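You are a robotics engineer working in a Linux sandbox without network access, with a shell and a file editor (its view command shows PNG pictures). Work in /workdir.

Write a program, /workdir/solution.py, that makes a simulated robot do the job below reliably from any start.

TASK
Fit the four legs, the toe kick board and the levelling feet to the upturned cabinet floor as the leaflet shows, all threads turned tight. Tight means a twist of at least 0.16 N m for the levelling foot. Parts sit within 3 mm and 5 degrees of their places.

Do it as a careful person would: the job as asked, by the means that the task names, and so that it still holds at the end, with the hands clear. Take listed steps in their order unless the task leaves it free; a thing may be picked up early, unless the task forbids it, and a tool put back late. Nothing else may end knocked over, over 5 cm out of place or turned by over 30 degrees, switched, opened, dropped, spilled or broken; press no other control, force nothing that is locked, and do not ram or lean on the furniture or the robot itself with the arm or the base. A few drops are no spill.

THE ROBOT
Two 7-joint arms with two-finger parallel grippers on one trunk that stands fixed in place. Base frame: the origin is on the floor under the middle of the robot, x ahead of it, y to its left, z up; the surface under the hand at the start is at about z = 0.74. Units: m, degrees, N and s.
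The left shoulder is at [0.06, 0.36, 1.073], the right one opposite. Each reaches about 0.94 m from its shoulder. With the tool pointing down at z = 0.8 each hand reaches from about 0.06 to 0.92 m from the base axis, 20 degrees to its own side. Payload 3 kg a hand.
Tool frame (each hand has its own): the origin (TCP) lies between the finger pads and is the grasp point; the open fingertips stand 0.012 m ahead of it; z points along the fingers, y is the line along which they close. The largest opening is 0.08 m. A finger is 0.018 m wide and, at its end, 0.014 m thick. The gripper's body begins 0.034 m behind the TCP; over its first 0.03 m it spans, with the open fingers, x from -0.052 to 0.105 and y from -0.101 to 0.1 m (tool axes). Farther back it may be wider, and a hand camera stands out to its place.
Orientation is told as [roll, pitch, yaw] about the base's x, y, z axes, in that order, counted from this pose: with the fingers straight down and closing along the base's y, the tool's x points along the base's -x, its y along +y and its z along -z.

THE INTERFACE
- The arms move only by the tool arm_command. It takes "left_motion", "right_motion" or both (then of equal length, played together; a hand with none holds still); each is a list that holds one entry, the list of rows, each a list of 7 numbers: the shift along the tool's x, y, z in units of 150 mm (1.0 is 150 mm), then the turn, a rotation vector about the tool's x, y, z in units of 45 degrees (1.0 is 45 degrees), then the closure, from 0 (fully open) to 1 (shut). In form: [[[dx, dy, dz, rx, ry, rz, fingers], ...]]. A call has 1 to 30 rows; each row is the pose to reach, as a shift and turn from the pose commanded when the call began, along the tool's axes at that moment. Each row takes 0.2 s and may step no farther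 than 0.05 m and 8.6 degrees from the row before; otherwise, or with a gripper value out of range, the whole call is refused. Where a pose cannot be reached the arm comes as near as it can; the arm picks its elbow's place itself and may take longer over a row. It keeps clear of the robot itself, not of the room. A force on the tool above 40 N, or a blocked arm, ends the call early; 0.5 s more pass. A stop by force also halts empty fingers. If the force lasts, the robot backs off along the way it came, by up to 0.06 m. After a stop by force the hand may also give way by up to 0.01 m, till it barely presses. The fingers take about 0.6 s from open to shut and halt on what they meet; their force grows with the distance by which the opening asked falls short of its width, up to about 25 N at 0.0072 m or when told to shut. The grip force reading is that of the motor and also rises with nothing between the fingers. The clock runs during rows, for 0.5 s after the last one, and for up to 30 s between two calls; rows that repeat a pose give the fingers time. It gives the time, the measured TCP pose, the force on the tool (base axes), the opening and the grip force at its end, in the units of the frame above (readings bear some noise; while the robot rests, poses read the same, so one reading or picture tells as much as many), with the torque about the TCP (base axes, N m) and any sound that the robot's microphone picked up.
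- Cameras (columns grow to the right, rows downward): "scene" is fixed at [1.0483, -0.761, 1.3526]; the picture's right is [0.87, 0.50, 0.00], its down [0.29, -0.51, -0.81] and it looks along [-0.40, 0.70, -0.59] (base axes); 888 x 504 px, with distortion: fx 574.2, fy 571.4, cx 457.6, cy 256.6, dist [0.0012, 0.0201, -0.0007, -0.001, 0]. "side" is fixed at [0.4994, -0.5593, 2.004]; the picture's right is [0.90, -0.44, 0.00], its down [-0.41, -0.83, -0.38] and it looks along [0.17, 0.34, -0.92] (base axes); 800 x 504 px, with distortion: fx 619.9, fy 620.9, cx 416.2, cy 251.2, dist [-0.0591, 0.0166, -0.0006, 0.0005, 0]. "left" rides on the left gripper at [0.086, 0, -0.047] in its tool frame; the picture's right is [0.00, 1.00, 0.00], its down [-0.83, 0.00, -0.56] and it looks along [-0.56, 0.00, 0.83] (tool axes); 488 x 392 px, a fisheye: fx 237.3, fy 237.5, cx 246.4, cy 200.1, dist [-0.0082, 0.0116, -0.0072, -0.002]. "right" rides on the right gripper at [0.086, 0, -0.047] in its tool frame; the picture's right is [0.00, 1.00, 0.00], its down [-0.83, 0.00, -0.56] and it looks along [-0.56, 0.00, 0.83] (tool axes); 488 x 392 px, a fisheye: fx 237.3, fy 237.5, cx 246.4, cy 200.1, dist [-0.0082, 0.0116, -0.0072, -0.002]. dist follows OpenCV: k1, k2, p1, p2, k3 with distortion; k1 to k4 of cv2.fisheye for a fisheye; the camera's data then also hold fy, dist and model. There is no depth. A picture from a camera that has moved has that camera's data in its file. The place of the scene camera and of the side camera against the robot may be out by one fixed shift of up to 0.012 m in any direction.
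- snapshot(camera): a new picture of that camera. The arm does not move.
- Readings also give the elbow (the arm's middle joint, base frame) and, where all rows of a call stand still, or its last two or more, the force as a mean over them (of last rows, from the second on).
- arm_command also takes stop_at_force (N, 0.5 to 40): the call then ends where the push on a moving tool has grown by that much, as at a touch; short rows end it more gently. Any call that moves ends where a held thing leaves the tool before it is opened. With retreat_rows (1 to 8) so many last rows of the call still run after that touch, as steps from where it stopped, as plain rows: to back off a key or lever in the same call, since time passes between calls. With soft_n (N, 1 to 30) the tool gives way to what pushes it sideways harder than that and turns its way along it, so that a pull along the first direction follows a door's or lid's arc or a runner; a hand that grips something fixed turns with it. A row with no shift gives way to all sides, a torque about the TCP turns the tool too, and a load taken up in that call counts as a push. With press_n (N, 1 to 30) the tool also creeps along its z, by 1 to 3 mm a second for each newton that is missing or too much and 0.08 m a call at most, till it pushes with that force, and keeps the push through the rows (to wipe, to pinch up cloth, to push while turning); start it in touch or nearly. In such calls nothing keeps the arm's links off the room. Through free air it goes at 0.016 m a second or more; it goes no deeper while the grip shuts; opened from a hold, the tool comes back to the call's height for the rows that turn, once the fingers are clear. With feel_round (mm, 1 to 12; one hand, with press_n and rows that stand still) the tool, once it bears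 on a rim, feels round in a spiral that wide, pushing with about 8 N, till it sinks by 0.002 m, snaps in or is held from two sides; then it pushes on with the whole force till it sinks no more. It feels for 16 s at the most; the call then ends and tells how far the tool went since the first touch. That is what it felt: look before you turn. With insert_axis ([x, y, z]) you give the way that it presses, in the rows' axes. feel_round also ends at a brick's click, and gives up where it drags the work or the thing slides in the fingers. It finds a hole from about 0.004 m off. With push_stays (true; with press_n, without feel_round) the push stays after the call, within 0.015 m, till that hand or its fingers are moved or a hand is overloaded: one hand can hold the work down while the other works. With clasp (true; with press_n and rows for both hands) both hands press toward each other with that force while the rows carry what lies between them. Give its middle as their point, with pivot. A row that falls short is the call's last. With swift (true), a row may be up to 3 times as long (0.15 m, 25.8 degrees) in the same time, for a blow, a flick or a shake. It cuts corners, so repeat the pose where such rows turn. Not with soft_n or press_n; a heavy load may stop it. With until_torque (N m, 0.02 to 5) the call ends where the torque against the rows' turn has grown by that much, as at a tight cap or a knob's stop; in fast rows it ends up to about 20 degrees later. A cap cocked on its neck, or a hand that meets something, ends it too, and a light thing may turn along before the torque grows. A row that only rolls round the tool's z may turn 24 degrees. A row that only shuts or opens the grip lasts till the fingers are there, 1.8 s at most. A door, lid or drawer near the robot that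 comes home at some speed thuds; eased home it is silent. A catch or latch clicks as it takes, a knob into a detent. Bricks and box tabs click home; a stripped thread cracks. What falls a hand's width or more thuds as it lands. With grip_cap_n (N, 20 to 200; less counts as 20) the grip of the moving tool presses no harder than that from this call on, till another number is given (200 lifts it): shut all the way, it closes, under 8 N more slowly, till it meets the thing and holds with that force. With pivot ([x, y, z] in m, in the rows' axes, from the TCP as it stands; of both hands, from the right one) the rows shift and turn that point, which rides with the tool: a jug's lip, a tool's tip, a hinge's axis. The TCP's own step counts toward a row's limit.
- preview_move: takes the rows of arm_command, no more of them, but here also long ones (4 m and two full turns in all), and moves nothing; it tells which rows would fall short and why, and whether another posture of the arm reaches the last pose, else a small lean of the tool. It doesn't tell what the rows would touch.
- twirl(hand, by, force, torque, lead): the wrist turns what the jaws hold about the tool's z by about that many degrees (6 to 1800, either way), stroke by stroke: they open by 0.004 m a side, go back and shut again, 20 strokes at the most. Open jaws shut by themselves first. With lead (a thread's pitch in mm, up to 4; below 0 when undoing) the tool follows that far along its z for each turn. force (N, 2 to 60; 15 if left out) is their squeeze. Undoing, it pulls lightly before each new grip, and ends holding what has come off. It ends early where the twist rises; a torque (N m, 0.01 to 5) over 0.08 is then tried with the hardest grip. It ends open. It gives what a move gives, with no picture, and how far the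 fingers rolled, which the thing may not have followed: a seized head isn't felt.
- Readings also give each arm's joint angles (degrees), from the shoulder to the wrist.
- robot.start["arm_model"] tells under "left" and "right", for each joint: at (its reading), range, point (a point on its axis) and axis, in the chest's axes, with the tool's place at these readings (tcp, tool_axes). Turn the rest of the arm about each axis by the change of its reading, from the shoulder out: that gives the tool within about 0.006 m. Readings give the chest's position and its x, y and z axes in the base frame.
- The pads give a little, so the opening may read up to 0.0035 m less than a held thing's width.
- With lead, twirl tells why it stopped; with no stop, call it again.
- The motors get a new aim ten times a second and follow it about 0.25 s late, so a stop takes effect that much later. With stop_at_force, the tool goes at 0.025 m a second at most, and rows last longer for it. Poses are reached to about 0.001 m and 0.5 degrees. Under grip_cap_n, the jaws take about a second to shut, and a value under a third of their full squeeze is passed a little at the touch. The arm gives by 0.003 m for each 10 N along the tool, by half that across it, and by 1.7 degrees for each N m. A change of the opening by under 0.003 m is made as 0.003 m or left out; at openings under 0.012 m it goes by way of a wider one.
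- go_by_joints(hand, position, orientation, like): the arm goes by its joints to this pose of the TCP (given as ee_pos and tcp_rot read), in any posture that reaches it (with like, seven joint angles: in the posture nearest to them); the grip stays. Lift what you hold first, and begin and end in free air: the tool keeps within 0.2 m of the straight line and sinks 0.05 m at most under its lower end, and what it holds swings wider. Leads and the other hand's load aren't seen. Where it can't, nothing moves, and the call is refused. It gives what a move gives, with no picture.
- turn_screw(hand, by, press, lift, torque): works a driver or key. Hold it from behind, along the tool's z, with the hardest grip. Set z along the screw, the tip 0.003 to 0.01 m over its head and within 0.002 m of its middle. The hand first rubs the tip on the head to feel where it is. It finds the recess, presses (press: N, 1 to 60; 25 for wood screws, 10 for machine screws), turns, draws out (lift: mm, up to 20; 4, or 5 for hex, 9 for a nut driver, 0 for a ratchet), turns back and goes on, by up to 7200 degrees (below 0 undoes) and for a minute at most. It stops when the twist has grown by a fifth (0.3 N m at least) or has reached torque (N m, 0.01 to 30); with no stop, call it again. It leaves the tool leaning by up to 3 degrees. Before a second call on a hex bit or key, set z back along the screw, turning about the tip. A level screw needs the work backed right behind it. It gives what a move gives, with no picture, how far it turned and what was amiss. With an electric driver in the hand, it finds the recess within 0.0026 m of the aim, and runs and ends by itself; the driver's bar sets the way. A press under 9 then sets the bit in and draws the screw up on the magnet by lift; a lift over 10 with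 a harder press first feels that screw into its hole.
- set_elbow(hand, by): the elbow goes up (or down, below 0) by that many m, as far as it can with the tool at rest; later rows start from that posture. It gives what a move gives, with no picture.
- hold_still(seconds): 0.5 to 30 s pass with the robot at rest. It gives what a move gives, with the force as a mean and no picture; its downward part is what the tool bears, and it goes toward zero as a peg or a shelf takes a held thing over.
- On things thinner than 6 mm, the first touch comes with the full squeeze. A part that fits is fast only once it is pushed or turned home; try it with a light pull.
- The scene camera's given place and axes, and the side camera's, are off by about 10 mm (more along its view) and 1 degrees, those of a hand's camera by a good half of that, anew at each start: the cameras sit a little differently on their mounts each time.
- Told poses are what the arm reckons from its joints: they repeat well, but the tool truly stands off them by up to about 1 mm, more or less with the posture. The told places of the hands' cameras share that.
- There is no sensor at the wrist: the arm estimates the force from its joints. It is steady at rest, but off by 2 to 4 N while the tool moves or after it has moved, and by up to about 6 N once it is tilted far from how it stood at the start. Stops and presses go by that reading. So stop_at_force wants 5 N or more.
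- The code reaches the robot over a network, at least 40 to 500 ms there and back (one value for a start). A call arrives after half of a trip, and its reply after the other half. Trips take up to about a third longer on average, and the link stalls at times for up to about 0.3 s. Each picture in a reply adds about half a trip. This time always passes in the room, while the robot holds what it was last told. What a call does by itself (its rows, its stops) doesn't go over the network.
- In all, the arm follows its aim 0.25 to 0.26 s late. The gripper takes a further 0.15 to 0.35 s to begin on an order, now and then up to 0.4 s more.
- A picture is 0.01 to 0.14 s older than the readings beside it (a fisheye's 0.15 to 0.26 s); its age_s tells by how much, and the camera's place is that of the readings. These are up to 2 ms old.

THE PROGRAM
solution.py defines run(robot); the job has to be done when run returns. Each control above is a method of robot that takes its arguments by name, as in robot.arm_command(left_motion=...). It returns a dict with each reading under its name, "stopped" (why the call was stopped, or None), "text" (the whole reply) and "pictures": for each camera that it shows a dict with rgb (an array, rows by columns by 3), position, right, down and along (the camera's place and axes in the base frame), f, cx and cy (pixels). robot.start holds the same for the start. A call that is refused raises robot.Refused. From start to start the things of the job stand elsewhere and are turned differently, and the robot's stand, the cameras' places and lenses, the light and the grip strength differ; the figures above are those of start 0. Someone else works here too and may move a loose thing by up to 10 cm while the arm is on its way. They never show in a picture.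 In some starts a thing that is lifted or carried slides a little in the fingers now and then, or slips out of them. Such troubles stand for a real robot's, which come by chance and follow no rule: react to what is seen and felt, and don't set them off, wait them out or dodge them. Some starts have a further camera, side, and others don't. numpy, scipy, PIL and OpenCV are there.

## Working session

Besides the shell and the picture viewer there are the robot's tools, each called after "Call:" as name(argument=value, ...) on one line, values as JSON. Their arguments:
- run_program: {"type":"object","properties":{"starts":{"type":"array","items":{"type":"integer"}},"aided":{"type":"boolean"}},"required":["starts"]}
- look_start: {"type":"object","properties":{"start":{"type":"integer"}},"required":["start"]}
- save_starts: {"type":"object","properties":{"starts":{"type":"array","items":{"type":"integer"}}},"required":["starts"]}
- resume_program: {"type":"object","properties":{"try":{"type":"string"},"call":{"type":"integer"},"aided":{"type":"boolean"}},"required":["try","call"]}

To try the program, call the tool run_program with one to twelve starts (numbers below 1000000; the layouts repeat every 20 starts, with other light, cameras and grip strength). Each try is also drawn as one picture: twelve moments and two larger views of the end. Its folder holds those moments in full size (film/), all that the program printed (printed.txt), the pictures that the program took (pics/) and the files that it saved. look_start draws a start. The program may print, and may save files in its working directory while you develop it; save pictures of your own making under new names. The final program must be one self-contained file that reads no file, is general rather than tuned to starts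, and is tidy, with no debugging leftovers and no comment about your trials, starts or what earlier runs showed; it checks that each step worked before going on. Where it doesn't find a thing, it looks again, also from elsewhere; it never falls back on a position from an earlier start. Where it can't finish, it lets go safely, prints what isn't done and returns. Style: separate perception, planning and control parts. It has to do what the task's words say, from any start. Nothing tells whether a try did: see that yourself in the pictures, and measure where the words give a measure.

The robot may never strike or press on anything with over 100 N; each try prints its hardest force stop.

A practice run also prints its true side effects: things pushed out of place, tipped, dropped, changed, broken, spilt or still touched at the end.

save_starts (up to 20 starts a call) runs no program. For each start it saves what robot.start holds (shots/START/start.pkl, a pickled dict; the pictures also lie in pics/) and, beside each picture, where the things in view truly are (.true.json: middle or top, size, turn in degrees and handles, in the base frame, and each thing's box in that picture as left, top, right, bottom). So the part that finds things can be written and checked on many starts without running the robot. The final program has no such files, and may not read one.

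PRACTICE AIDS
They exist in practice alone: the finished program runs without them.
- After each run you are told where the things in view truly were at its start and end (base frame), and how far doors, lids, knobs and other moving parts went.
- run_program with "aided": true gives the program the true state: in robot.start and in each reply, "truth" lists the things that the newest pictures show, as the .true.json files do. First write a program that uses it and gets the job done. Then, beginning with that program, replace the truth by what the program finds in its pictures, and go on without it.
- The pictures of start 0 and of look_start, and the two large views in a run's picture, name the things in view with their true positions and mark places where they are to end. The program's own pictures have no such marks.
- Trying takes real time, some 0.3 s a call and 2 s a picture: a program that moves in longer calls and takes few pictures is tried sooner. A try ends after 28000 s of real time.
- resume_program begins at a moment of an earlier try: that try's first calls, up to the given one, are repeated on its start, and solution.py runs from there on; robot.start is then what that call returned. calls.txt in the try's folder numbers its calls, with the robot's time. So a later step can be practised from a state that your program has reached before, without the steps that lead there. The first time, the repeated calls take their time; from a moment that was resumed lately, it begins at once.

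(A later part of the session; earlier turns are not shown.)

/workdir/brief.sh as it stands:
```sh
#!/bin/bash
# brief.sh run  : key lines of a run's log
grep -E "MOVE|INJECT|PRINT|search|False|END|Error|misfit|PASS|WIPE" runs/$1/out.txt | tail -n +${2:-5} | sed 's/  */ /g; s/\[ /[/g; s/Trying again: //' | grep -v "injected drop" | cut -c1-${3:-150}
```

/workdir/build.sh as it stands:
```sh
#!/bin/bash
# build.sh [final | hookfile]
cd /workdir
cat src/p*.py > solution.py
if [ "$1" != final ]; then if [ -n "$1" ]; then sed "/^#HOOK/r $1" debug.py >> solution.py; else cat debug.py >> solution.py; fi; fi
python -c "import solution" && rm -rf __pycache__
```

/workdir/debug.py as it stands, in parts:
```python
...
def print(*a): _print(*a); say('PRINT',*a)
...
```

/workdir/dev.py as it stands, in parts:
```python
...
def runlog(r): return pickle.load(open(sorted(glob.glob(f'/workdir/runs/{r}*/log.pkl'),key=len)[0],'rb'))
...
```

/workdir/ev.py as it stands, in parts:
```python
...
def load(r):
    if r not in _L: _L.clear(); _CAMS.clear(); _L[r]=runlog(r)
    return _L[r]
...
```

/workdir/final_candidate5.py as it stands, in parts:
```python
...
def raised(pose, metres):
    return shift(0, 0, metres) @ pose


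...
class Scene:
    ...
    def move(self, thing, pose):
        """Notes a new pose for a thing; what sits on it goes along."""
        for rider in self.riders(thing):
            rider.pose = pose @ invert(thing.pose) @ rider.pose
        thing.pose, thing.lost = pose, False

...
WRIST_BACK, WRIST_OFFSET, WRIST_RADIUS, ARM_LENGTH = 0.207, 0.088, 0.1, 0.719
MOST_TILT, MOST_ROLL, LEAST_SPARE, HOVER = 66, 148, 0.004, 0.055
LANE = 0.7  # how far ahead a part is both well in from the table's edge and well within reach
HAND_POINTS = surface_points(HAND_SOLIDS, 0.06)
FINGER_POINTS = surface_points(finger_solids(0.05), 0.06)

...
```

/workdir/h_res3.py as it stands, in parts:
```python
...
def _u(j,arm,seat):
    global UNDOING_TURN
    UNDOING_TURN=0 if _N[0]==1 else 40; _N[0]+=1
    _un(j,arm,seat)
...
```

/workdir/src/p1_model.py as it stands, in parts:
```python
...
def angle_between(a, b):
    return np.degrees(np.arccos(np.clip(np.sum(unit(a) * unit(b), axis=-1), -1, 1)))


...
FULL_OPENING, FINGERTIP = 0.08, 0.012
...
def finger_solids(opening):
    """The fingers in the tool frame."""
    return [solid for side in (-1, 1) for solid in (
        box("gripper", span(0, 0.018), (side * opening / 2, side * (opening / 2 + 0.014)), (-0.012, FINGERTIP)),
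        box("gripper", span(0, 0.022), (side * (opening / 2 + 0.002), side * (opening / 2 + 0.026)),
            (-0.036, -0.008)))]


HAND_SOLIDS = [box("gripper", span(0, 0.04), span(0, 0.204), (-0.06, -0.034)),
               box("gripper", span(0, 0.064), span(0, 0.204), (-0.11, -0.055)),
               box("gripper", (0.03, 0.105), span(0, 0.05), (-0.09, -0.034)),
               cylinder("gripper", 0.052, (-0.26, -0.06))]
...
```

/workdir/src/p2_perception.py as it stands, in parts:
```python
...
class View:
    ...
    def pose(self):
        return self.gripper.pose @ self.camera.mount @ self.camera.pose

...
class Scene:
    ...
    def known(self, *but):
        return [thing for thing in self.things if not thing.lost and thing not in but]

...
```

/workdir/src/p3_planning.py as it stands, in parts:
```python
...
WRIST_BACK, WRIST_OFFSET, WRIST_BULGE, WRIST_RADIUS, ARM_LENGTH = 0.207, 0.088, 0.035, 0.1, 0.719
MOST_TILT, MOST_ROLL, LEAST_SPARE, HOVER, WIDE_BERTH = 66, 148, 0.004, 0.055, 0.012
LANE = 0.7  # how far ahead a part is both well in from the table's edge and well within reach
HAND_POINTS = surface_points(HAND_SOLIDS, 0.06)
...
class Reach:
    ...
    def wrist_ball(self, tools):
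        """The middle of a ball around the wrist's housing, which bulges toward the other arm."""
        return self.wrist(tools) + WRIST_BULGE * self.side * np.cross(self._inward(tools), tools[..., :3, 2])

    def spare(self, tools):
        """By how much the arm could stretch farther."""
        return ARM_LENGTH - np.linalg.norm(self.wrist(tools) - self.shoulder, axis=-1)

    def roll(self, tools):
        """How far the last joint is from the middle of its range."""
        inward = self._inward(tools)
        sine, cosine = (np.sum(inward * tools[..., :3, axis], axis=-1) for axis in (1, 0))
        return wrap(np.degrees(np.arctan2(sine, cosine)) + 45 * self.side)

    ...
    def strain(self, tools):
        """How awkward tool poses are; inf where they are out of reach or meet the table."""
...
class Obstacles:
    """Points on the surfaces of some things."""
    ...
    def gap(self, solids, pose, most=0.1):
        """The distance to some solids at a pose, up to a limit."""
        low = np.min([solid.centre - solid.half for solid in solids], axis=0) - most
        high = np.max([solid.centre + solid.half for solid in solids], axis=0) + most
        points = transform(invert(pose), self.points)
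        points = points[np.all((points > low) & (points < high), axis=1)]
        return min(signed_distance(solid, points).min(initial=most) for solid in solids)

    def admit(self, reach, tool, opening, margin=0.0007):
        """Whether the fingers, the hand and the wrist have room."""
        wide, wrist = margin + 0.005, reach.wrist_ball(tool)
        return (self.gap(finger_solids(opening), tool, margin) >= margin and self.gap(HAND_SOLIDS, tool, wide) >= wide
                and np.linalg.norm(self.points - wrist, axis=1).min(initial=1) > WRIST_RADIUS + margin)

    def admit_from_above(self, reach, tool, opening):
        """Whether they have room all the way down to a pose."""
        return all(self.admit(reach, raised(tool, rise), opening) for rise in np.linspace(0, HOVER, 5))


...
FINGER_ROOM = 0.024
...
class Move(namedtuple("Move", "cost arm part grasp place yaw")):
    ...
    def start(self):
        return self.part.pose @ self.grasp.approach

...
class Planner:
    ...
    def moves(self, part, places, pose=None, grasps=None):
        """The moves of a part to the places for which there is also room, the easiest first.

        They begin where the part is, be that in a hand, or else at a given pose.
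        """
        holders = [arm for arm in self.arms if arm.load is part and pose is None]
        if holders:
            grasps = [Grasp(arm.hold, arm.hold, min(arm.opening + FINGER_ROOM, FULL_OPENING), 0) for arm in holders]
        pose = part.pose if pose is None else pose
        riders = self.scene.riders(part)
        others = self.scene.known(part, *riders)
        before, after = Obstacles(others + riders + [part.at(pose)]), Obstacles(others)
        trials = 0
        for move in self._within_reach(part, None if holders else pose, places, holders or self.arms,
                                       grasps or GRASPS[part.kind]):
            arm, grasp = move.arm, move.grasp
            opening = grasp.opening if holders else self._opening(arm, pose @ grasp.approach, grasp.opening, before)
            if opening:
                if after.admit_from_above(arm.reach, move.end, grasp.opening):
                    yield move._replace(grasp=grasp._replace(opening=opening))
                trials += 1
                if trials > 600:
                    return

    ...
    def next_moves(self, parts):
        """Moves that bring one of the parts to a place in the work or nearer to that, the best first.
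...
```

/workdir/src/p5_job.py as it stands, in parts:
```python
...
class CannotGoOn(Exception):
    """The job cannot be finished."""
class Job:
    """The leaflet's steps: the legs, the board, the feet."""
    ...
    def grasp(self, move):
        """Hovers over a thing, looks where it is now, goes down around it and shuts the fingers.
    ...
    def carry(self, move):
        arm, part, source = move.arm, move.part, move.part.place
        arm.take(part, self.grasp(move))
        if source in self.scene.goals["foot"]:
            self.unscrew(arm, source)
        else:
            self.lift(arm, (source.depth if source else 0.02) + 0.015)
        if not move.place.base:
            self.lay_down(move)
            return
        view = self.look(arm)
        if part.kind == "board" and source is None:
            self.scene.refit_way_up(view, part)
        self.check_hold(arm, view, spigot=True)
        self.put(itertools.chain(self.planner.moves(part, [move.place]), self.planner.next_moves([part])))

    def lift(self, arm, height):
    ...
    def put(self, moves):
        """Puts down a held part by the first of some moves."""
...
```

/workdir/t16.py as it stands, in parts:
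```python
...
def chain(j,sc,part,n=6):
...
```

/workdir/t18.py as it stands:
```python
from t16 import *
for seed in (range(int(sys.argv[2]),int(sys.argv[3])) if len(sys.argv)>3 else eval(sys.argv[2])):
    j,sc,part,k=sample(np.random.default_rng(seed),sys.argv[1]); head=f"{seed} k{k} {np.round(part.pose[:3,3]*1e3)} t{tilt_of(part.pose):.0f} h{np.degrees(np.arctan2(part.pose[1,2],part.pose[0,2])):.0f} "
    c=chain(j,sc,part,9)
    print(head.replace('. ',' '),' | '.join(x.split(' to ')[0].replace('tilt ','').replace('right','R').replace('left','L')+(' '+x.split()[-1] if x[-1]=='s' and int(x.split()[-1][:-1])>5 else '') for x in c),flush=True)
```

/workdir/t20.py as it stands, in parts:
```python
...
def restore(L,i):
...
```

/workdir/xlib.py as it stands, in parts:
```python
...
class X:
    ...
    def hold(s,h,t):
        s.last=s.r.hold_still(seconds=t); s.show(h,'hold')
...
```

```bash
cd /workdir && (timeout 560 sh -c 'python t18.py leg 0 24; python t18.py board 0 10' > o1.txt 2>&1 &  SRC=src_bak9 timeout 560 sh -c 'python t18.py leg 0 24; python t18.py board 0 10' > o2.txt 2>&1; wait); wc -l o1.txt o2.txt; diff <(sed -E 's/ [0-9]+s//g' o1.txt) <(sed -E 's/ [0-9]+s//g' o2.txt) | cut -c1-230; echo; grep -cE "NONE|LONG" o1.txt o2.txt
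```

```text
  34 o1.txt
  34 o2.txt
  68 total
8c8
< 7 k3 [849   3 757.] t90 h-9  CLEAR leg rack R 0->0 | CLEAR leg rack R 10->10 | CLEAR leg rack L 30->30 | NONE
---
> 7 k3 [849   3 757.] t90 h-9  CLEAR leg rack R 0->0 | NONE
13c13
< 12 k2 [ 864 -302  757.] t90 h-25  DRAG R 20->20 | table90 R 12->10 | floor R 40->50
---
> 12 k2 [ 864 -302  757.] t90 h-25  DRAG R 20->20 | DRAG R 20->20 | DRAG R 20->20 | DRAG R 20->20 | DRAG R 20->20 | DRAG R 20->20 | table90 R 31->30 | floor R 40->50
21c21
< 20 k3 [ 718 -337  775.] t90 h98  rack R 30->60
---
> 20 k3 [ 718 -337  775.] t90 h98  rack R 40->50

o1.txt:1
o2.txt:1
```

```bash
cd /workdir && sed -i 's/UNDOING_TURN=0 if _N\[0\]==1 else 40; _N\[0\]+=1/_N[0]+=1/; s/_N\[0\]<3/_N[0]<2/g' h_res3.py && ./build.sh h_res3.py
```

```text
(no output)
```

Call:
resume_program(try="069_start168", call=271, aided=true)

```text
start 168: the program ran to its end; ended at 3615 s after 1357 calls; force stops 0; side effects: none; picture: runs/077_start168/film.png
truly, at the start (base frame, m): cabinet floor middle [0.813, -0.205, 0.76], turned -101.0 degrees; cabinet leg middle [0.655, 0.135, 0.798], turned -90.0 degrees; cabinet leg middle [0.725, 0.135, 0.798], turned -90.0 degrees; cabinet leg middle [0.795, 0.135, 0.798], turned -90.0 degrees; cabinet leg middle [0.865, 0.135, 0.798], turned -90.0 degrees; toe kick board middle [0.76, -0.473, 0.794], turned 180.0 degrees; levelling foot middle [0.655, 0.065, 0.765], turned -90.0 degrees; levelling foot middle [0.725, 0.065, 0.765], turned -90.0 degrees; levelling foot middle [0.795, 0.065, 0.765], turned -90.0 degrees; levelling foot middle [0.865, 0.065, 0.765], turned -90.0 degrees
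truly, at the end (base frame, m): cabinet floor middle [0.7, -0.21, 0.76], turned -92.0 degrees; cabinet leg middle [0.622, -0.312, 0.808], turned -92.0 degrees; cabinet leg middle [0.771, -0.318, 0.808], turned -92.0 degrees; cabinet leg middle [0.629, -0.102, 0.808], turned -93.0 degrees; cabinet leg middle [0.779, -0.108, 0.808], turned -94.0 degrees; toe kick board middle [0.787, -0.214, 0.804], turned -92.0 degrees; levelling foot middle [0.622, -0.312, 0.848], turned -122.0 degrees; levelling foot middle [0.771, -0.318, 0.848], turned -102.0 degrees; levelling foot middle [0.629, -0.102, 0.848], turned -142.0 degrees; levelling foot middle [0.779, -0.108, 0.848], turned 71.0 degrees
Trying again: the right arm was stopped: stopped in row 5 (right hand): the arm was blocked (forearm on something outside); the commanded pose is now the measured one
Trying another way: there is no way to put the part down as it is held
Trying another way: the right arm was stopped: stopped in row 3 (right hand): the arm was blocked (forearm on something outside); the commanded pose is now the measured one
Trying again: the foot left the fingers
Trying again: the foot left the fingers
Trying again: the foot left the fingers
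Trying again: the foot left the fingers
Trying again: the foot left the fingers
```

```bash
cd /workdir; ./brief.sh 077_start168 5 150 | head -90
```

```text
 703.2 MOVE call 57 foot left cost 0.10 [627.9 -103. 878.7] tilt 0 roll 38 -> [790.5 135.2 783.3] tilt 0 roll 48 rack
 723.6 MOVE risen? False [0.93, 0.65] 0.026678924950653715
 749.1 MOVE call 83 leg right cost 0.00 [630. -101.5 828.2] tilt 0 roll -41 -> [655.1 63.6 818.4] tilt 0 roll -50 rack
 780.0 MOVE call 103 foot right cost 0.40 [772.3 -316.4 878.1] tilt 5 roll -35 -> [651.9 134. 783.7] tilt 5 roll 49 rack
 800.9 MOVE risen? False [0.91, 0.52] 0.02736785896454097
 800.9 MOVE LAY [674.1 -631.8 770.6] tilt 56
 808.6 PRINT the right arm was stopped: stopped in row 5 (right hand): the arm was blocked (forearm on something outside); the commanded pose is now t
 808.6 PRINT Trying another way: there is no way to put the part down as it is held
 808.6 MOVE LAY [681.4 -732.6 775.4] tilt 39
 810.6 PRINT Trying another way: the right arm was stopped: stopped in row 3 (right hand): the arm was blocked (forearm on something outside); the com
 837.1 v44 search foot True q0.83/27 [783. -678.3 756.5] err[-1. 0.7 -0.5] y29.6/19 t55.0/56 
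 858.1 v48 search foot True q0.82/22 [781.5 -679. 756. ] err[-2.5 0. -1. ] y30.1/19 t54.8/56 
 871.4 MOVE call 142 foot left cost 6.50 [772.1 -27.9 771.1] tilt 38 roll 136 -> [679.2 279.5 771.3] tilt 38 roll 116 table
 891.8 MOVE LAY [679.2 279.5 771.3] tilt 177
 923.0 v53 search foot True q0.86/23 [679. 278.7 759.1] err[0. 0.7 1.1] y-177.5/-47 t178.6/180 
 923.0 MOVE call 164 foot left cost 9.82 [678.7 278.7 770.8] tilt 64 roll 97 -> [680. 296.7 781.2] tilt 35 roll -56 table
 952.0 MOVE LAY [680. 296.7 781.2] tilt 80
 986.9 v58 search foot True q0.72/27 [676. 285.6 765.4] err[-1. 1.6 0.4] y122.1/179 t94.4/94 
 986.9 MOVE call 187 foot left cost 1.59 [676.4 273.9 764.5] tilt 24 roll -25 -> [680. 274.6 763.8] tilt 14 roll -44 table
1009.6 MOVE LAY [680. 274.6 763.8] tilt 56
1039.9 v63 search foot True q0.89/27 [681. 284.1 755.9] err[0. 1.1 -1.1] y19.0/-170 t51.8/56 
1039.9 MOVE call 208 foot left cost 2.59 [681.6 270.5 771.7] tilt 27 roll -22 -> [652.5 138.3 785.6] tilt 25 roll 12 rack
1062.1 MOVE LAY [680.3 271.3 771.9] tilt 56
1093.1 v69 search foot True q0.86/25 [682.6 285.8 756.3] err[-0.4 0.8 -0.7] y0.9/-172 t52.0/56 
1093.1 MOVE call 230 foot left cost 2.60 [683.3 272.2 772. ] tilt 27 roll -25 -> [651.6 137.4 785.9] tilt 25 roll 32 rack
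1114.9 MOVE LAY [680.4 270.7 770.7] tilt 56
1146.0 v75 search foot True q0.84/27 [681.8 285.5 755.5] err[-0.2 0.5 -1.5] y19.6/-173 t51.5/56 
1146.0 MOVE call 252 foot left cost 2.57 [682.7 272.1 771.4] tilt 27 roll -22 -> [652.5 138.2 785.4] tilt 25 roll 12 rack
1167.2 PRINT the foot left the fingers
1190.2 v80 search foot True q0.77/27 [687.1 316.8 756.7] err[-0.9 -0.2 -0.3] y150.5/-178 t56.7/56 
1190.2 MOVE call 271 foot left cost 2.99 [694.2 329.8 771.2] tilt 32 roll 100 -> [651.9 137.3 785.5] tilt 25 roll 32 rack
1240.5 MOVE call 294 foot right cost 0.29 [786.4 -687.3 762.8] tilt 5 roll -82 -> [680. -685.4 763.8] tilt 4 roll -109 table
1260.6 MOVE LAY [680. -685.4 763.8] tilt 56
1286.8 v91 refit rack False q0.00/2 [759.3 100.3 770.1] y-179.7 t0.1
1286.8 v91 search foot True q0.80/26 [676.1 -677.3 755.7] err[-1.9 -0.3 -1.3] y15.5/-11 t52.1/56 
1286.8 MOVE call 314 foot right cost 2.69 [674.1 -691.6 771. ] tilt 32 roll -98 -> [721. 134.3 785.6] tilt 20 roll -71 rack
1312.8 MOVE LAY [680.3 -689.4 773.5] tilt 56
1339.8 v97 refit rack False q0.07/2 [759.3 100.3 770.1] y-179.7 t0.1
1339.8 v97 search foot True q0.82/26 [680. -675.3 755.6] err[-2. -0.3 -1.4] y17.3/-7 t52.1/56 
1339.8 MOVE call 336 foot right cost 2.68 [679.4 -689.6 770.8] tilt 32 roll -97 -> [721. 134.3 785.6] tilt 20 roll -71 rack
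1365.8 MOVE LAY [680.3 -689.1 771.3] tilt 56
1392.5 v103 refit rack False q0.00/2 [759.3 100.3 770.1] y-179.7 t0.1
1392.5 v103 search foot True q0.80/24 [680.6 -676.1 754.9] err[-1.4 -0.1 -2.1] y-19.3/-7 t51.1/56 
1392.5 MOVE call 358 foot right cost 2.59 [679.8 -690.2 770.4] tilt 31 roll -103 -> [721. 134.3 785.6] tilt 20 roll -71 rack
1418.4 MOVE LAY [680.2 -688.8 770.8] tilt 56
1445.0 v109 refit rack False q0.00/2 [759.3 100.3 770.1] y-179.7 t0.1
1445.0 v109 search foot True q0.77/26 [681.4 -676.5 755.4] err[-2.6 -0.5 -1.6] y-22.8/-5 t51.5/56 
1445.0 MOVE call 380 foot right cost 2.65 [681.6 -690.7 770.9] tilt 32 roll -107 -> [721. 134.3 785.6] tilt 20 roll -71 rack
1470.8 MOVE LAY [679.8 -691. 769.3] tilt 56
1497.7 v115 refit rack False q0.15/2 [759.3 100.3 770.1] y-179.7 t0.1
1497.7 v115 search foot True q0.80/26 [669.1 -674.5 755.8] err[-1.9 0.5 -1.2] y-170.8/6 t51.5/56 
1497.7 MOVE call 403 foot right cost 2.89 [660.5 -686.1 771. ] tilt 34 roll -99 -> [721. 134.3 785.6] tilt 20 roll -71 rack
1523.7 MOVE LAY [680.4 -689.6 770.1] tilt 56
1551.2 v121 refit rack False q0.00/2 [759.3 100.3 770.1] y-179.7 t0.1
1551.2 v121 search foot True q0.78/26 [681.7 -677.4 755.5] err[-2.3 -0.4 -1.5] y-165.1/16 t52.0/56 
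1551.2 MOVE call 425 foot right cost 2.67 [681.4 -691.7 770.8] tilt 32 roll -100 -> [721. 134.3 785.6] tilt 20 roll -71 rack
1576.3 MOVE LAY [680.1 -690.4 768.7] tilt 56
1603.3 v127 refit rack False q0.07/2 [759.3 100.3 770.1] y-179.7 t0.1
1603.3 v127 search foot True q0.81/26 [680.4 -678. 755.5] err[-2.6 0. -1.5] y80.9/16 t51.8/56 
1603.3 MOVE call 447 foot right cost 2.64 [680.5 -692.3 770.9] tilt 32 roll -94 -> [721. 134.3 785.6] tilt 20 roll -71 rack
1628.5 MOVE LAY [680.2 -689. 771.8] tilt 56
1655.1 v133 refit rack False q0.23/2 [759.3 100.3 770.1] y-179.7 t0.1
1655.1 v133 search foot True q0.78/26 [680.4 -675.8 755.5] err[-2.6 0.2 -1.5] y17.3/13 t52.5/56 
1655.1 MOVE call 469 foot right cost 2.71 [679.9 -690.2 770.7] tilt 33 roll -97 -> [721. 134.3 785.6] tilt 20 roll -71 rack
1680.6 MOVE LAY [680. -688.8 770.1] tilt 56
1707.0 v139 refit rack False q0.08/2 [759.3 100.3 770.1] y-179.7 t0.1
1707.0 v139 search foot True q0.81/26 [680.7 -677. 755.4] err[-2.3 -0. -1.6] y-1.3/13 t52.6/56 
1707.0 MOVE call 491 foot right cost 2.82 [678.9 -691.5 770.5] tilt 34 roll -86 -> [721. 134.3 785.6] tilt 20 roll -71 rack
1732.2 MOVE LAY [680.2 -690.1 771.4] tilt 56
1758.9 v145 refit rack False q0.07/2 [759.3 100.3 770.1] y-179.7 t0.1
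1758.9 v145 search foot True q0.71/24 [683.1 -675.5 755.4] err[-1.9 -0.5 -1.6] y-18.1/8 t52.0/56 
1758.9 MOVE call 513 foot right cost 2.67 [683.1 -689.8 770.8] tilt 32 roll -103 -> [721. 134.3 785.6] tilt 20 roll -71 rack
1784.2 MOVE LAY [680.1 -690.8 769.8] tilt 56
1810.8 v151 refit rack False q0.15/2 [759.3 100.3 770.1] y-179.7 t0.1
1810.8 v151 search foot True q0.80/26 [682.5 -677.8 755.1] err[-1.5 0.2 -1.9] y77.8/7 t51.5/56 
1810.8 MOVE call 535 foot right cost 2.61 [682.5 -691.9 770.5] tilt 32 roll -97 -> [721. 134.3 785.6] tilt 20 roll -71 rack
1835.5 PRINT the foot left the fingers
1854.4 v156 refit rack False q0.08/2 [759.3 100.3 770.1] y-179.7 t0.1
1854.4 v156 search foot True q0.85/26 [673.4 -669.8 755.5] err[-2.6 0.2 -1.5] y-165.6/9 t51.9/56 
1854.4 MOVE call 554 foot right cost 5.73 [669.2 -683.6 770.8] tilt 33 roll -98 -> [721. 134.3 785.6] tilt 20 roll -71 rack
1880.3 MOVE LAY [680.4 -689.2 770.4] tilt 56
1907.5 v162 refit rack False q0.14/2 [759.3 100.3 770.1] y-179.7 t0.1
1907.5 v162 search foot True q0.78/26 [681. -676. 755.6] err[-2. -0. -1.4] y-1.1/14 t52.1/56 
1907.5 MOVE call 576 foot right cost 4.59 [680.6 -691.7 769.9] tilt 42 roll -114 -> [722.6 134.7 786. ] tilt 10 roll -68 rack
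1933.6 MOVE LAY [679.6 -690.6 769.6] tilt 56
1937.9 PRINT the foot left the fingers
1957.2 v168 refit rack False q0.08/2 [759.3 100.3 770.1] y-179.7 t0.1
1957.2 v168 search foot True q0.81/22 [678.9 -645.1 755. ] err[-2.1 0.9 -2. ] y-140.2/39 t48.4/56 
1957.2 MOVE call 597 foot right cost 2.63 [673.7 -632.8 771.2] tilt 28 roll 79 -> [721. 134.3 785.6] tilt 20 roll -71 rack
1978.9 MOVE LAY [679.9 -649.1 770.5] tilt 56
```

```bash
cd /workdir && cp final_candidate5.py solution.py; cat t20.py | head -30; grep -n "ANY_TURN" src/p2_perception.py | head -2; awk '($1>795 && $1<812)||($1>1286 && $1<1314)||($1>1039 && $1<1063)' runs/077_start168/out.txt | grep -E " v[0-9]+ |MOVE|stopped" | cut -c1-170
```

```text
from t3 import *
def restore(L,i):
    j,sc=mkjob(); e=L[i]
    for t,p,l in zip(sc.things,e['poses'],e['lost']): t.pose,t.lost,t.place=p,l,None
    for _ in range(2):
        for t in sc.things[3:]:
            if t.place is None and not t.lost and (e['load'] is None or t is not sc.things[e['load']]): sc.note_place(t)
    arm=[a for a in j.arms if a.name==e['h']][0]; arm.pose=P4(e['p'],e['R']); arm.opening=e['w']
    if e['load'] is not None: arm.load=sc.things[e['load']]; arm.hold=invert(arm.load.pose)@arm.pose
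    return j,sc,arm
if __name__=='__main__':
    L=runlog('022_start8'); j,sc,arm=restore(L,120); part=arm.load
    print([(t.kind,t.place.base.kind if t.place else None) for t in sc.things])
    for m in itertools.islice(j.planner.next_moves([part]),3):
        print(desc(m)); ob=Obstacles(sc.known(part))
        for h in (0,.02,.042):
            T=raised(m.end,h); print(h,ob.gap(finger_solids(arm.opening),T),ob.gap(HAND_SOLIDS,T),np.linalg.norm(ob.points-arm.reach.wrist(T),axis=1).min())
501:QUARTER_TURNS, ANY_TURN = range(0, 360, 90), range(0, 360, 30)
515:            "foot": [Place(self.rack, shift(x, y, 0), ANY_TURN, STUD_LENGTH) for x, y in RACK_HOLES if y < 0],
 800.9   v38 refit floor True q0.95/1 [ 697.5 -210.9  761.1] err[-3.5 -1.9  1.1] y-91.5/-92 t0.1/0
 800.9   MOVE risen? False [0.91, 0.52] 0.02736785896454097
 800.9   v39 held foot True q0.94/4 [ 769.8 -316.9  885.8] err[-1.2 -0.9 -0.2] y-51.3/-63 t0.6/0 in tool [-4.5 -0.2 13.8]
 800.9 MOVE LAY [ 674.1 -631.8  770.6] tilt 56
 808.6     116 arm_command {} [0.7031, -0.5329, 0.8634] F [-0.7, 1.6, 1.3] w 0.0481 ['the right forearm leant on something, up to 34 N', 'hardest press of base, trunk or 
 808.6 PRINT Trying again: the right arm was stopped: stopped in row 5 (right hand): the arm was blocked (forearm on something outside); the commanded pose is now the mea
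 808.6   v40 held foot True q0.93/2 [ 710.3 -541.4  847.7] err[-0.7 -0.4  0.7] y-25.3/-32 t39.3/39 in tool [-4.5 -0.2 13.8]
 808.6 MOVE LAY [ 681.4 -732.6  775.4] tilt 39
 810.6     118 arm_command {} [0.7074, -0.5331, 0.8648] F [-0.6, 1.5, 1.7] w 0.0481 ['the right forearm leant on something, up to 57 N', 'hardest press of base, trunk or 
 810.6 PRINT Trying another way: the right arm was stopped: stopped in row 3 (right hand): the arm was blocked (forearm on something outside); the commanded pose is now t
1039.9   v63 refit floor True q0.94/1 [ 702.2 -210.   760.7] err[ 1.2 -1.   0.7] y-92.1/-92 t0.0/0
1039.9   v63 refit rack True q0.96/1 [760.5 101.  770.5] y-179.7 t0.0
1039.9   v63 search foot True q0.89/27 [681.  284.1 755.9] err[ 0.   1.1 -1.1] y19.0/-170 t51.8/56 
1039.9 MOVE call 208 foot left cost 2.59 [681.6 270.5 771.7] tilt 27 roll -22 -> [652.5 138.3 785.6] tilt 25 roll 12 rack
1048.5   v64 refit foot True q0.79/2 [680.4 284.1 755.9] err[-0.6  1.1 -1.1] y17.5/-170 t52.4/56
1062.1   v65 held foot True q0.85/2 [679.1 284.  791.4] err[-1.9 -0.  -0.6] y17.6/-170 t53.5/56 in tool [ 1.7 -0.4 14.6]
1062.1 MOVE LAY [680.3 271.3 771.9] tilt 56
1286.8   v91 refit floor True q0.92/1 [ 693.9 -207.2  760. ] err[-7.1  1.8 -0. ] y-91.7/-92 t0.0/0
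1286.8   v91 refit rack False q0.00/2 [759.3 100.3 770.1] y-179.7 t0.1
1286.8   v91 search foot True q0.80/26 [ 676.1 -677.3  755.7] err[-1.9 -0.3 -1.3] y15.5/-11 t52.1/56 
1286.8 MOVE call 314 foot right cost 2.69 [ 674.1 -691.6  771. ] tilt 32 roll -98 -> [721.  134.3 785.6] tilt 20 roll -71 rack
1299.3   v92 refit foot True q0.79/2 [ 675.6 -676.7  755.8] err[-2.4  0.3 -1.2] y15.0/-11 t52.9/56
1312.8   v93 held foot True q0.75/32 [ 672.4 -676.8  790. ] err[-2.6  0.2 -2. ] y15.0/-11 t53.8/56 in tool [ 0.1 -0.3 16.3]
1312.8 MOVE LAY [ 680.3 -689.4  773.5] tilt 56
```

```bash
cd /workdir && cat > t43.py <<'E'
from t20 import *
L=runlog('077_start168')
for i,xy in ((39,(.652,.134)),(65,(.652,.138)),(93,(.721,.134)),(99,(.721,.134))):
    j,sc,arm=restore(L,i); part=arm.load
    if part is None: print(i,'no load'); continue
    if i+1<len(L) and L[i+1]['load']==L[i]['load'] and L[i+1]['poses'][L[i]['load']] is not None: pass
    place=min(sc.stands['foot'],key=lambda p:np.linalg.norm(p.pose()[:2,3]-xy))
    print(i,arm.name,'hold tilt',round(float(angle_between(arm.hold[:3,2],-Z)),1),np.round(arm.hold[:3,3]*1e3),'w',arm.opening)
    ob=Obstacles(sc.known(part)); op=min(arm.opening+FINGER_ROOM,FULL_OPENING)
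    for yaw in place.yaws:
        T=place.pose(yaw)@arm.hold; s=arm.reach.strain(T)
        if arm.reach.spare(T)>-.01: print('   ',yaw,'strain %.1f spare %.1f roll %.0f'%(s,arm.reach.spare(T)*1e3,arm.reach.roll(T)),'gaps f %.1f h %.1f w %.0f'%(ob.gap(finger_solids(op),T)*1e3,ob.gap(HAND_SOLIDS,T)*1e3,1e3*np.linalg.norm(ob.points-arm.reach.wrist_ball(T),axis=1).min()),ob.admit_from_above(arm.reach,T,op))
E
python t43.py
```

```text
39 right hold tilt 5.1 [-0.  0. 13.] w 0.0481
    0 strain inf spare 38.3 roll -157 gaps f 0.4 h -4.4 w 163 False
    30 strain 0.2 spare 29.3 roll -127 gaps f 0.2 h -5.4 w 164 False
    60 strain 0.1 spare 20.5 roll -98 gaps f -6.0 h -12.5 w 166 False
    90 strain 0.2 spare 14.4 roll -69 gaps f -3.1 h -11.4 w 169 False
    120 strain 0.3 spare 12.6 roll -39 gaps f 0.1 h 6.3 w 172 False
    150 strain 0.2 spare 15.8 roll -10 gaps f 0.0 h -20.6 w 174 False
    180 strain 0.1 spare 22.9 roll 19 gaps f 0.1 h -20.6 w 174 False
    210 strain 0.3 spare 32.0 roll 49 gaps f 0.3 h 6.5 w 173 False
    240 strain 0.4 spare 40.7 roll 79 gaps f -3.1 h -10.9 w 171 False
    270 strain 0.6 spare 46.6 roll 110 gaps f -6.4 h -12.0 w 168 False
    300 strain 1.8 spare 48.2 roll 141 gaps f 0.2 h -5.5 w 166 False
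    330 strain inf spare 45.2 roll 172 gaps f 0.4 h -4.4 w 164 False
65 left hold tilt 25.0 [ 1.  4. 16.] w 0.0479
    0 strain inf spare 146.7 roll 151 gaps f 1.0 h -21.3 w 162 False
    30 strain inf spare 104.0 roll 177 gaps f 0.9 h -21.3 w 154 False
    60 strain inf spare 75.0 roll -157 gaps f 1.1 h -15.5 w 160 False
    90 strain 1.8 spare 67.9 roll -130 gaps f -8.4 h -12.6 w 171 False
    120 strain 1.5 spare 84.7 roll -103 gaps f 1.0 h -3.2 w 184 False
    150 strain 1.4 spare 120.7 roll -77 gaps f 1.4 h 17.3 w 197 True
    180 strain 1.2 spare 165.4 roll -51 gaps f 1.2 h 26.9 w 205 True
    210 strain 1.1 spare 205.4 roll -23 gaps f 1.3 h 32.0 w 207 True
    240 strain 1.0 spare 229.3 roll 12 gaps f 1.7 h 29.2 w 206 True
    270 strain 1.0 spare 234.5 roll 53 gaps f 1.0 h 3.4 w 204 False
    300 strain 1.1 spare 221.8 roll 93 gaps f -8.6 h -12.5 w 194 False
    330 strain 1.2 spare 190.4 roll 124 gaps f 2.0 h -15.6 w 177 False
93 right hold tilt 20.4 [ 1.  4. 16.] w 0.048
    0 strain 0.7 spare 23.3 roll 1 gaps f -3.7 h 7.5 w 128 False
    30 strain inf spare -5.0 roll 32 gaps f -3.5 h -12.7 w 142 False
    270 strain 1.0 spare 13.5 roll -104 gaps f 1.7 h -12.8 w 139 False
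    300 strain 0.7 spare 33.2 roll -71 gaps f 1.8 h 5.9 w 127 True
    330 strain 0.7 spare 36.5 roll -34 gaps f 1.8 h -24.5 w 123 False
99 right hold tilt 20.0 [ 1.  3. 15.] w 0.0481
    0 strain 0.7 spare 22.5 roll 1 gaps f -3.7 h 7.1 w 128 False
    30 strain inf spare -5.5 roll 32 gaps f -3.9 h -12.7 w 142 False
    270 strain 1.0 spare 12.9 roll -104 gaps f 1.0 h -13.5 w 138 False
    300 strain 0.7 spare 32.3 roll -71 gaps f 1.5 h 6.0 w 127 True
    330 strain 0.6 spare 35.6 roll -34 gaps f 1.0 h -24.7 w 123 False
```

```bash
cd /workdir && python - <<'E'
def sub(f,a,b):
    s=open(f).read(); assert s.count(a)==1,(f,a,s.count(a)); open(f,'w').write(s.replace(a,b))
J='src/p5_job.py'; P='src/p3_planning.py'
sub(P,'def admit(self, reach, tool, opening, margin=0.0007):','def admit(self, reach, tool, opening, margin=LEAST_GAP):')
sub(P,'''    def admit_from_above(self, reach, tool, opening):
        """Whether they have room all the way down to a pose."""
        return all(self.admit(reach, raised(tool, rise), opening) for rise in np.linspace(0, HOVER, 5))
''','''    def admit_from_above(self, reach, tool, opening, margin=LEAST_GAP):
        """Whether they have room all the way down to a pose."""
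        return all(self.admit(reach, raised(tool, rise), opening, margin) for rise in np.linspace(0, HOVER, 5))
''')
sub(P,'MOST_TILT, MOST_ROLL, LEAST_SPARE, HOVER, WIDE_BERTH = 66, 148, 0.004, 0.055, 0.012\n','''MOST_TILT, MOST_ROLL, LEAST_SPARE, HOVER = 66, 148, 0.004, 0.055
LEAST_GAP, WIDE_BERTH = 0.0007, 0.012
HOLD_SLACK = 0.002  # by which a part may lie in the fingers otherwise than planned without spoiling the plan
''')
sub(P,'''        trials = 0
''','''        margin, trials = LEAST_GAP - HOLD_SLACK * bool(holders), 0
''')
sub(P,'if after.admit_from_above(arm.reach, move.end, grasp.opening):','if after.admit_from_above(arm.reach, move.end, grasp.opening, margin):')
sub(J,'''        arm, part, source = move.arm, move.part, move.part.place
''','''        arm, part, source, start = move.arm, move.part, move.part.place, move.start
''')
sub(J,'''        self.put(itertools.chain(self.planner.moves(part, [move.place]), self.planner.next_moves([part])))
''','''        as_planned = list(itertools.islice(self.planner.moves(part, [move.place]), 1))
        if not as_planned:
            self.planner.failed_tools.append(start)
        self.put(itertools.chain(as_planned, self.planner.next_moves([part])))
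''')
E
awk '$2>798 && $2<812' runs/077_start168/calls.txt
python - <<'E'
import pickle
m=pickle.load(open('/workdir/shots/8/start.pkl','rb'))['arm_model']['right']
open('/workdir/solution.py','w').write(open('/workdir/plib.py').read()+'\nM=%r\n'%({k:(v.tolist() if hasattr(v,'tolist') else v) for k,v in m.items()},)+'''
def links(r):
    P=np.array(M['point'],float); A=np.array(M['axis'],float); t=np.array(M['tcp'],float)
    for i,q in enumerate(np.array(r['right_joint angles'])-M['at']):
        R=Rotation.from_rotvec(A[i]*np.radians(q)); P[i+1:]=R.apply(P[i+1:]-P[i])+P[i] if i<6 else P[i+1:]; 
        if i<6: A[i+1:]=R.apply(A[i+1:])
        t=R.apply(t-P[i])+P[i]
    c=np.array(r.get('chest position',[0,0,1.073])); return P+c,A,t+c
def run(robot):
    r=robot.start; P,A,t=links(r); np.set_printoptions(precision=3,suppress=True)
    print(r['right_ee_pos'],r['right_tcp_rot'],r['right_joint angles'],'elbow',r['right_elbow'],'fk',t)
    for k in(3,4,5,6): print(k+1,P[k],A[k])
''')
print({k:type(v) for k,v in m.items()})
E
```

```text
385 799.0 s arm_command
386 800.9 s arm_command
387 801.1 s snapshot
388 801.5 s snapshot
389 806.8 s arm_command
390 808.6 s arm_command
391 808.8 s snapshot
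392 810.6 s arm_command
{'at': <class 'list'>, 'range': <class 'list'>, 'point': <class 'list'>, 'axis': <class 'list'>, 'slides': <class 'list'>, 'tcp': <class 'list'>, 'tool_axes': <class 'list'>}
```

Call:
resume_program(try="077_start168", call=390, aided=true)

```text
start 168: the program ran to its end; ended at 809 s after 0 calls; force stops 0; side effects: cl foot2 is still touched; cl foot1 is still touched; picture: runs/078_start168/film.png
truly, at the start (base frame, m): cabinet floor middle [0.813, -0.205, 0.76], turned -101.0 degrees; cabinet leg middle [0.655, 0.135, 0.798], turned -90.0 degrees; cabinet leg middle [0.725, 0.135, 0.798], turned -90.0 degrees; cabinet leg middle [0.795, 0.135, 0.798], turned -90.0 degrees; cabinet leg middle [0.865, 0.135, 0.798], turned -90.0 degrees; toe kick board middle [0.76, -0.473, 0.794], turned 180.0 degrees; levelling foot middle [0.655, 0.065, 0.765], turned -90.0 degrees; levelling foot middle [0.725, 0.065, 0.765], turned -90.0 degrees; levelling foot middle [0.795, 0.065, 0.765], turned -90.0 degrees; levelling foot middle [0.865, 0.065, 0.765], turned -90.0 degrees
truly, at the end (base frame, m): cabinet floor middle [0.701, -0.209, 0.76], turned -92.0 degrees; cabinet leg middle [0.622, -0.312, 0.808], turned -91.0 degrees; cabinet leg middle [0.771, -0.317, 0.808], turned -91.0 degrees; cabinet leg middle [0.655, 0.064, 0.798], turned -90.0 degrees; cabinet leg middle [0.779, -0.108, 0.808], turned -92.0 degrees; toe kick board middle [0.788, -0.212, 0.804], turned -92.0 degrees; levelling foot middle [0.621, -0.313, 0.86], turned -121.0 degrees; levelling foot middle [0.709, -0.534, 0.837], turned -35.0 degrees; levelling foot middle [0.797, 0.133, 0.765], turned -104.0 degrees; levelling foot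 middle [0.776, -0.028, 0.758], turned -47.0 degrees
[0.6998, -0.524, 0.8576] [-29.5, 31.1, 68.0] [-128.4, -65.6, 118.6, 114.5, 46.3, 16.3, -102.8] elbow [0.3061, -0.167, 1.1679] fk [ 0.7   -0.524  0.858]
4 [ 0.305 -0.166  1.168] [-0.15   0.582 -0.8  ]
5 [ 0.569 -0.376  0.966] [ 0.503 -0.651 -0.568]
6 [ 0.569 -0.376  0.966] [ 0.512  0.754 -0.411]
7 [ 0.671 -0.464  0.932] [ 0.288 -0.602 -0.745]
```

```bash
cd /workdir && python - <<'E'
def sub(f,a,b):
    s=open(f).read(); assert s.count(a)==1,(f,a,s.count(a)); open(f,'w').write(s.replace(a,b))
P='src/p3_planning.py'
sub(P,'''        """Whether the fingers, the hand and the wrist have room."""
''','''        """Whether the fingers, the hand and the wrist have room.

        The wrist gets a multiple of the margin, since it swings with the elbow, whose place the arm picks.
        """
''')
sub(P,'> WRIST_RADIUS + margin)','> WRIST_RADIUS + 4 * margin)')
E
grep "TW" runs/077_start168/out.txt | awk '{printf "%s:%s ", $(NF-1), $NF} END{print ""}'; cat >> h_res3.py <<'E'
def _stop(j,f): raise CannotGoOn('test over')
Job.tighten=_stop
MOST_STEPS=22
E
./build.sh h_res3.py
```

```text
base:0.16 base:0.03 base:-0.19 base:-0.18 base:-0.07 4:0.40 12:0.63 base:0.01 4:0.55 12:0.48 base:0.06 4:0.10 4:0.27 4:0.33 4:0.35 4:0.57 12:0.39 base:0.02 4:0.61 12:0.27 base:0.02 4:0.62 12:0.25 base:-0.01 4:0.46 12:0.21 base:-0.02 4:0.56 12:0.35 base:-0.03 4:0.51 12:0.18 base:-0.05 4:0.71 12:0.30 base:-0.07 4:0.51 12:0.37 base:0.01 4:0.56 12:0.47 
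```

Call:
resume_program(try="069_start168", call=271, aided=true)

```text
start 168: the program ran to its end; ended at 1530 s after 451 calls; force stops 0; side effects: none; picture: runs/079_start168/film.png
truly, at the start (base frame, m): cabinet floor middle [0.813, -0.205, 0.76], turned -101.0 degrees; cabinet leg middle [0.655, 0.135, 0.798], turned -90.0 degrees; cabinet leg middle [0.725, 0.135, 0.798], turned -90.0 degrees; cabinet leg middle [0.795, 0.135, 0.798], turned -90.0 degrees; cabinet leg middle [0.865, 0.135, 0.798], turned -90.0 degrees; toe kick board middle [0.76, -0.473, 0.794], turned 180.0 degrees; levelling foot middle [0.655, 0.065, 0.765], turned -90.0 degrees; levelling foot middle [0.725, 0.065, 0.765], turned -90.0 degrees; levelling foot middle [0.795, 0.065, 0.765], turned -90.0 degrees; levelling foot middle [0.865, 0.065, 0.765], turned -90.0 degrees
truly, at the end (base frame, m): cabinet floor middle [0.7, -0.21, 0.76], turned -92.0 degrees; cabinet leg middle [0.622, -0.312, 0.808], turned -90.0 degrees; cabinet leg middle [0.772, -0.317, 0.808], turned -92.0 degrees; cabinet leg middle [0.629, -0.103, 0.808], turned -92.0 degrees; cabinet leg middle [0.779, -0.108, 0.808], turned -92.0 degrees; toe kick board middle [0.787, -0.214, 0.804], turned -92.0 degrees; levelling foot middle [0.622, -0.312, 0.86], turned -120.0 degrees; levelling foot middle [0.772, -0.317, 0.86], turned -1.0 degrees; levelling foot middle [0.629, -0.103, 0.86], turned -136.0 degrees; levelling foot middle [0.779, -0.108, 0.86], turned -146.0 degrees
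Trying again: the foot is not where it was
Trying again: the foot is not where it was
Trying again: the foot left the fingers
Not done, since test over: 4 x foot
```

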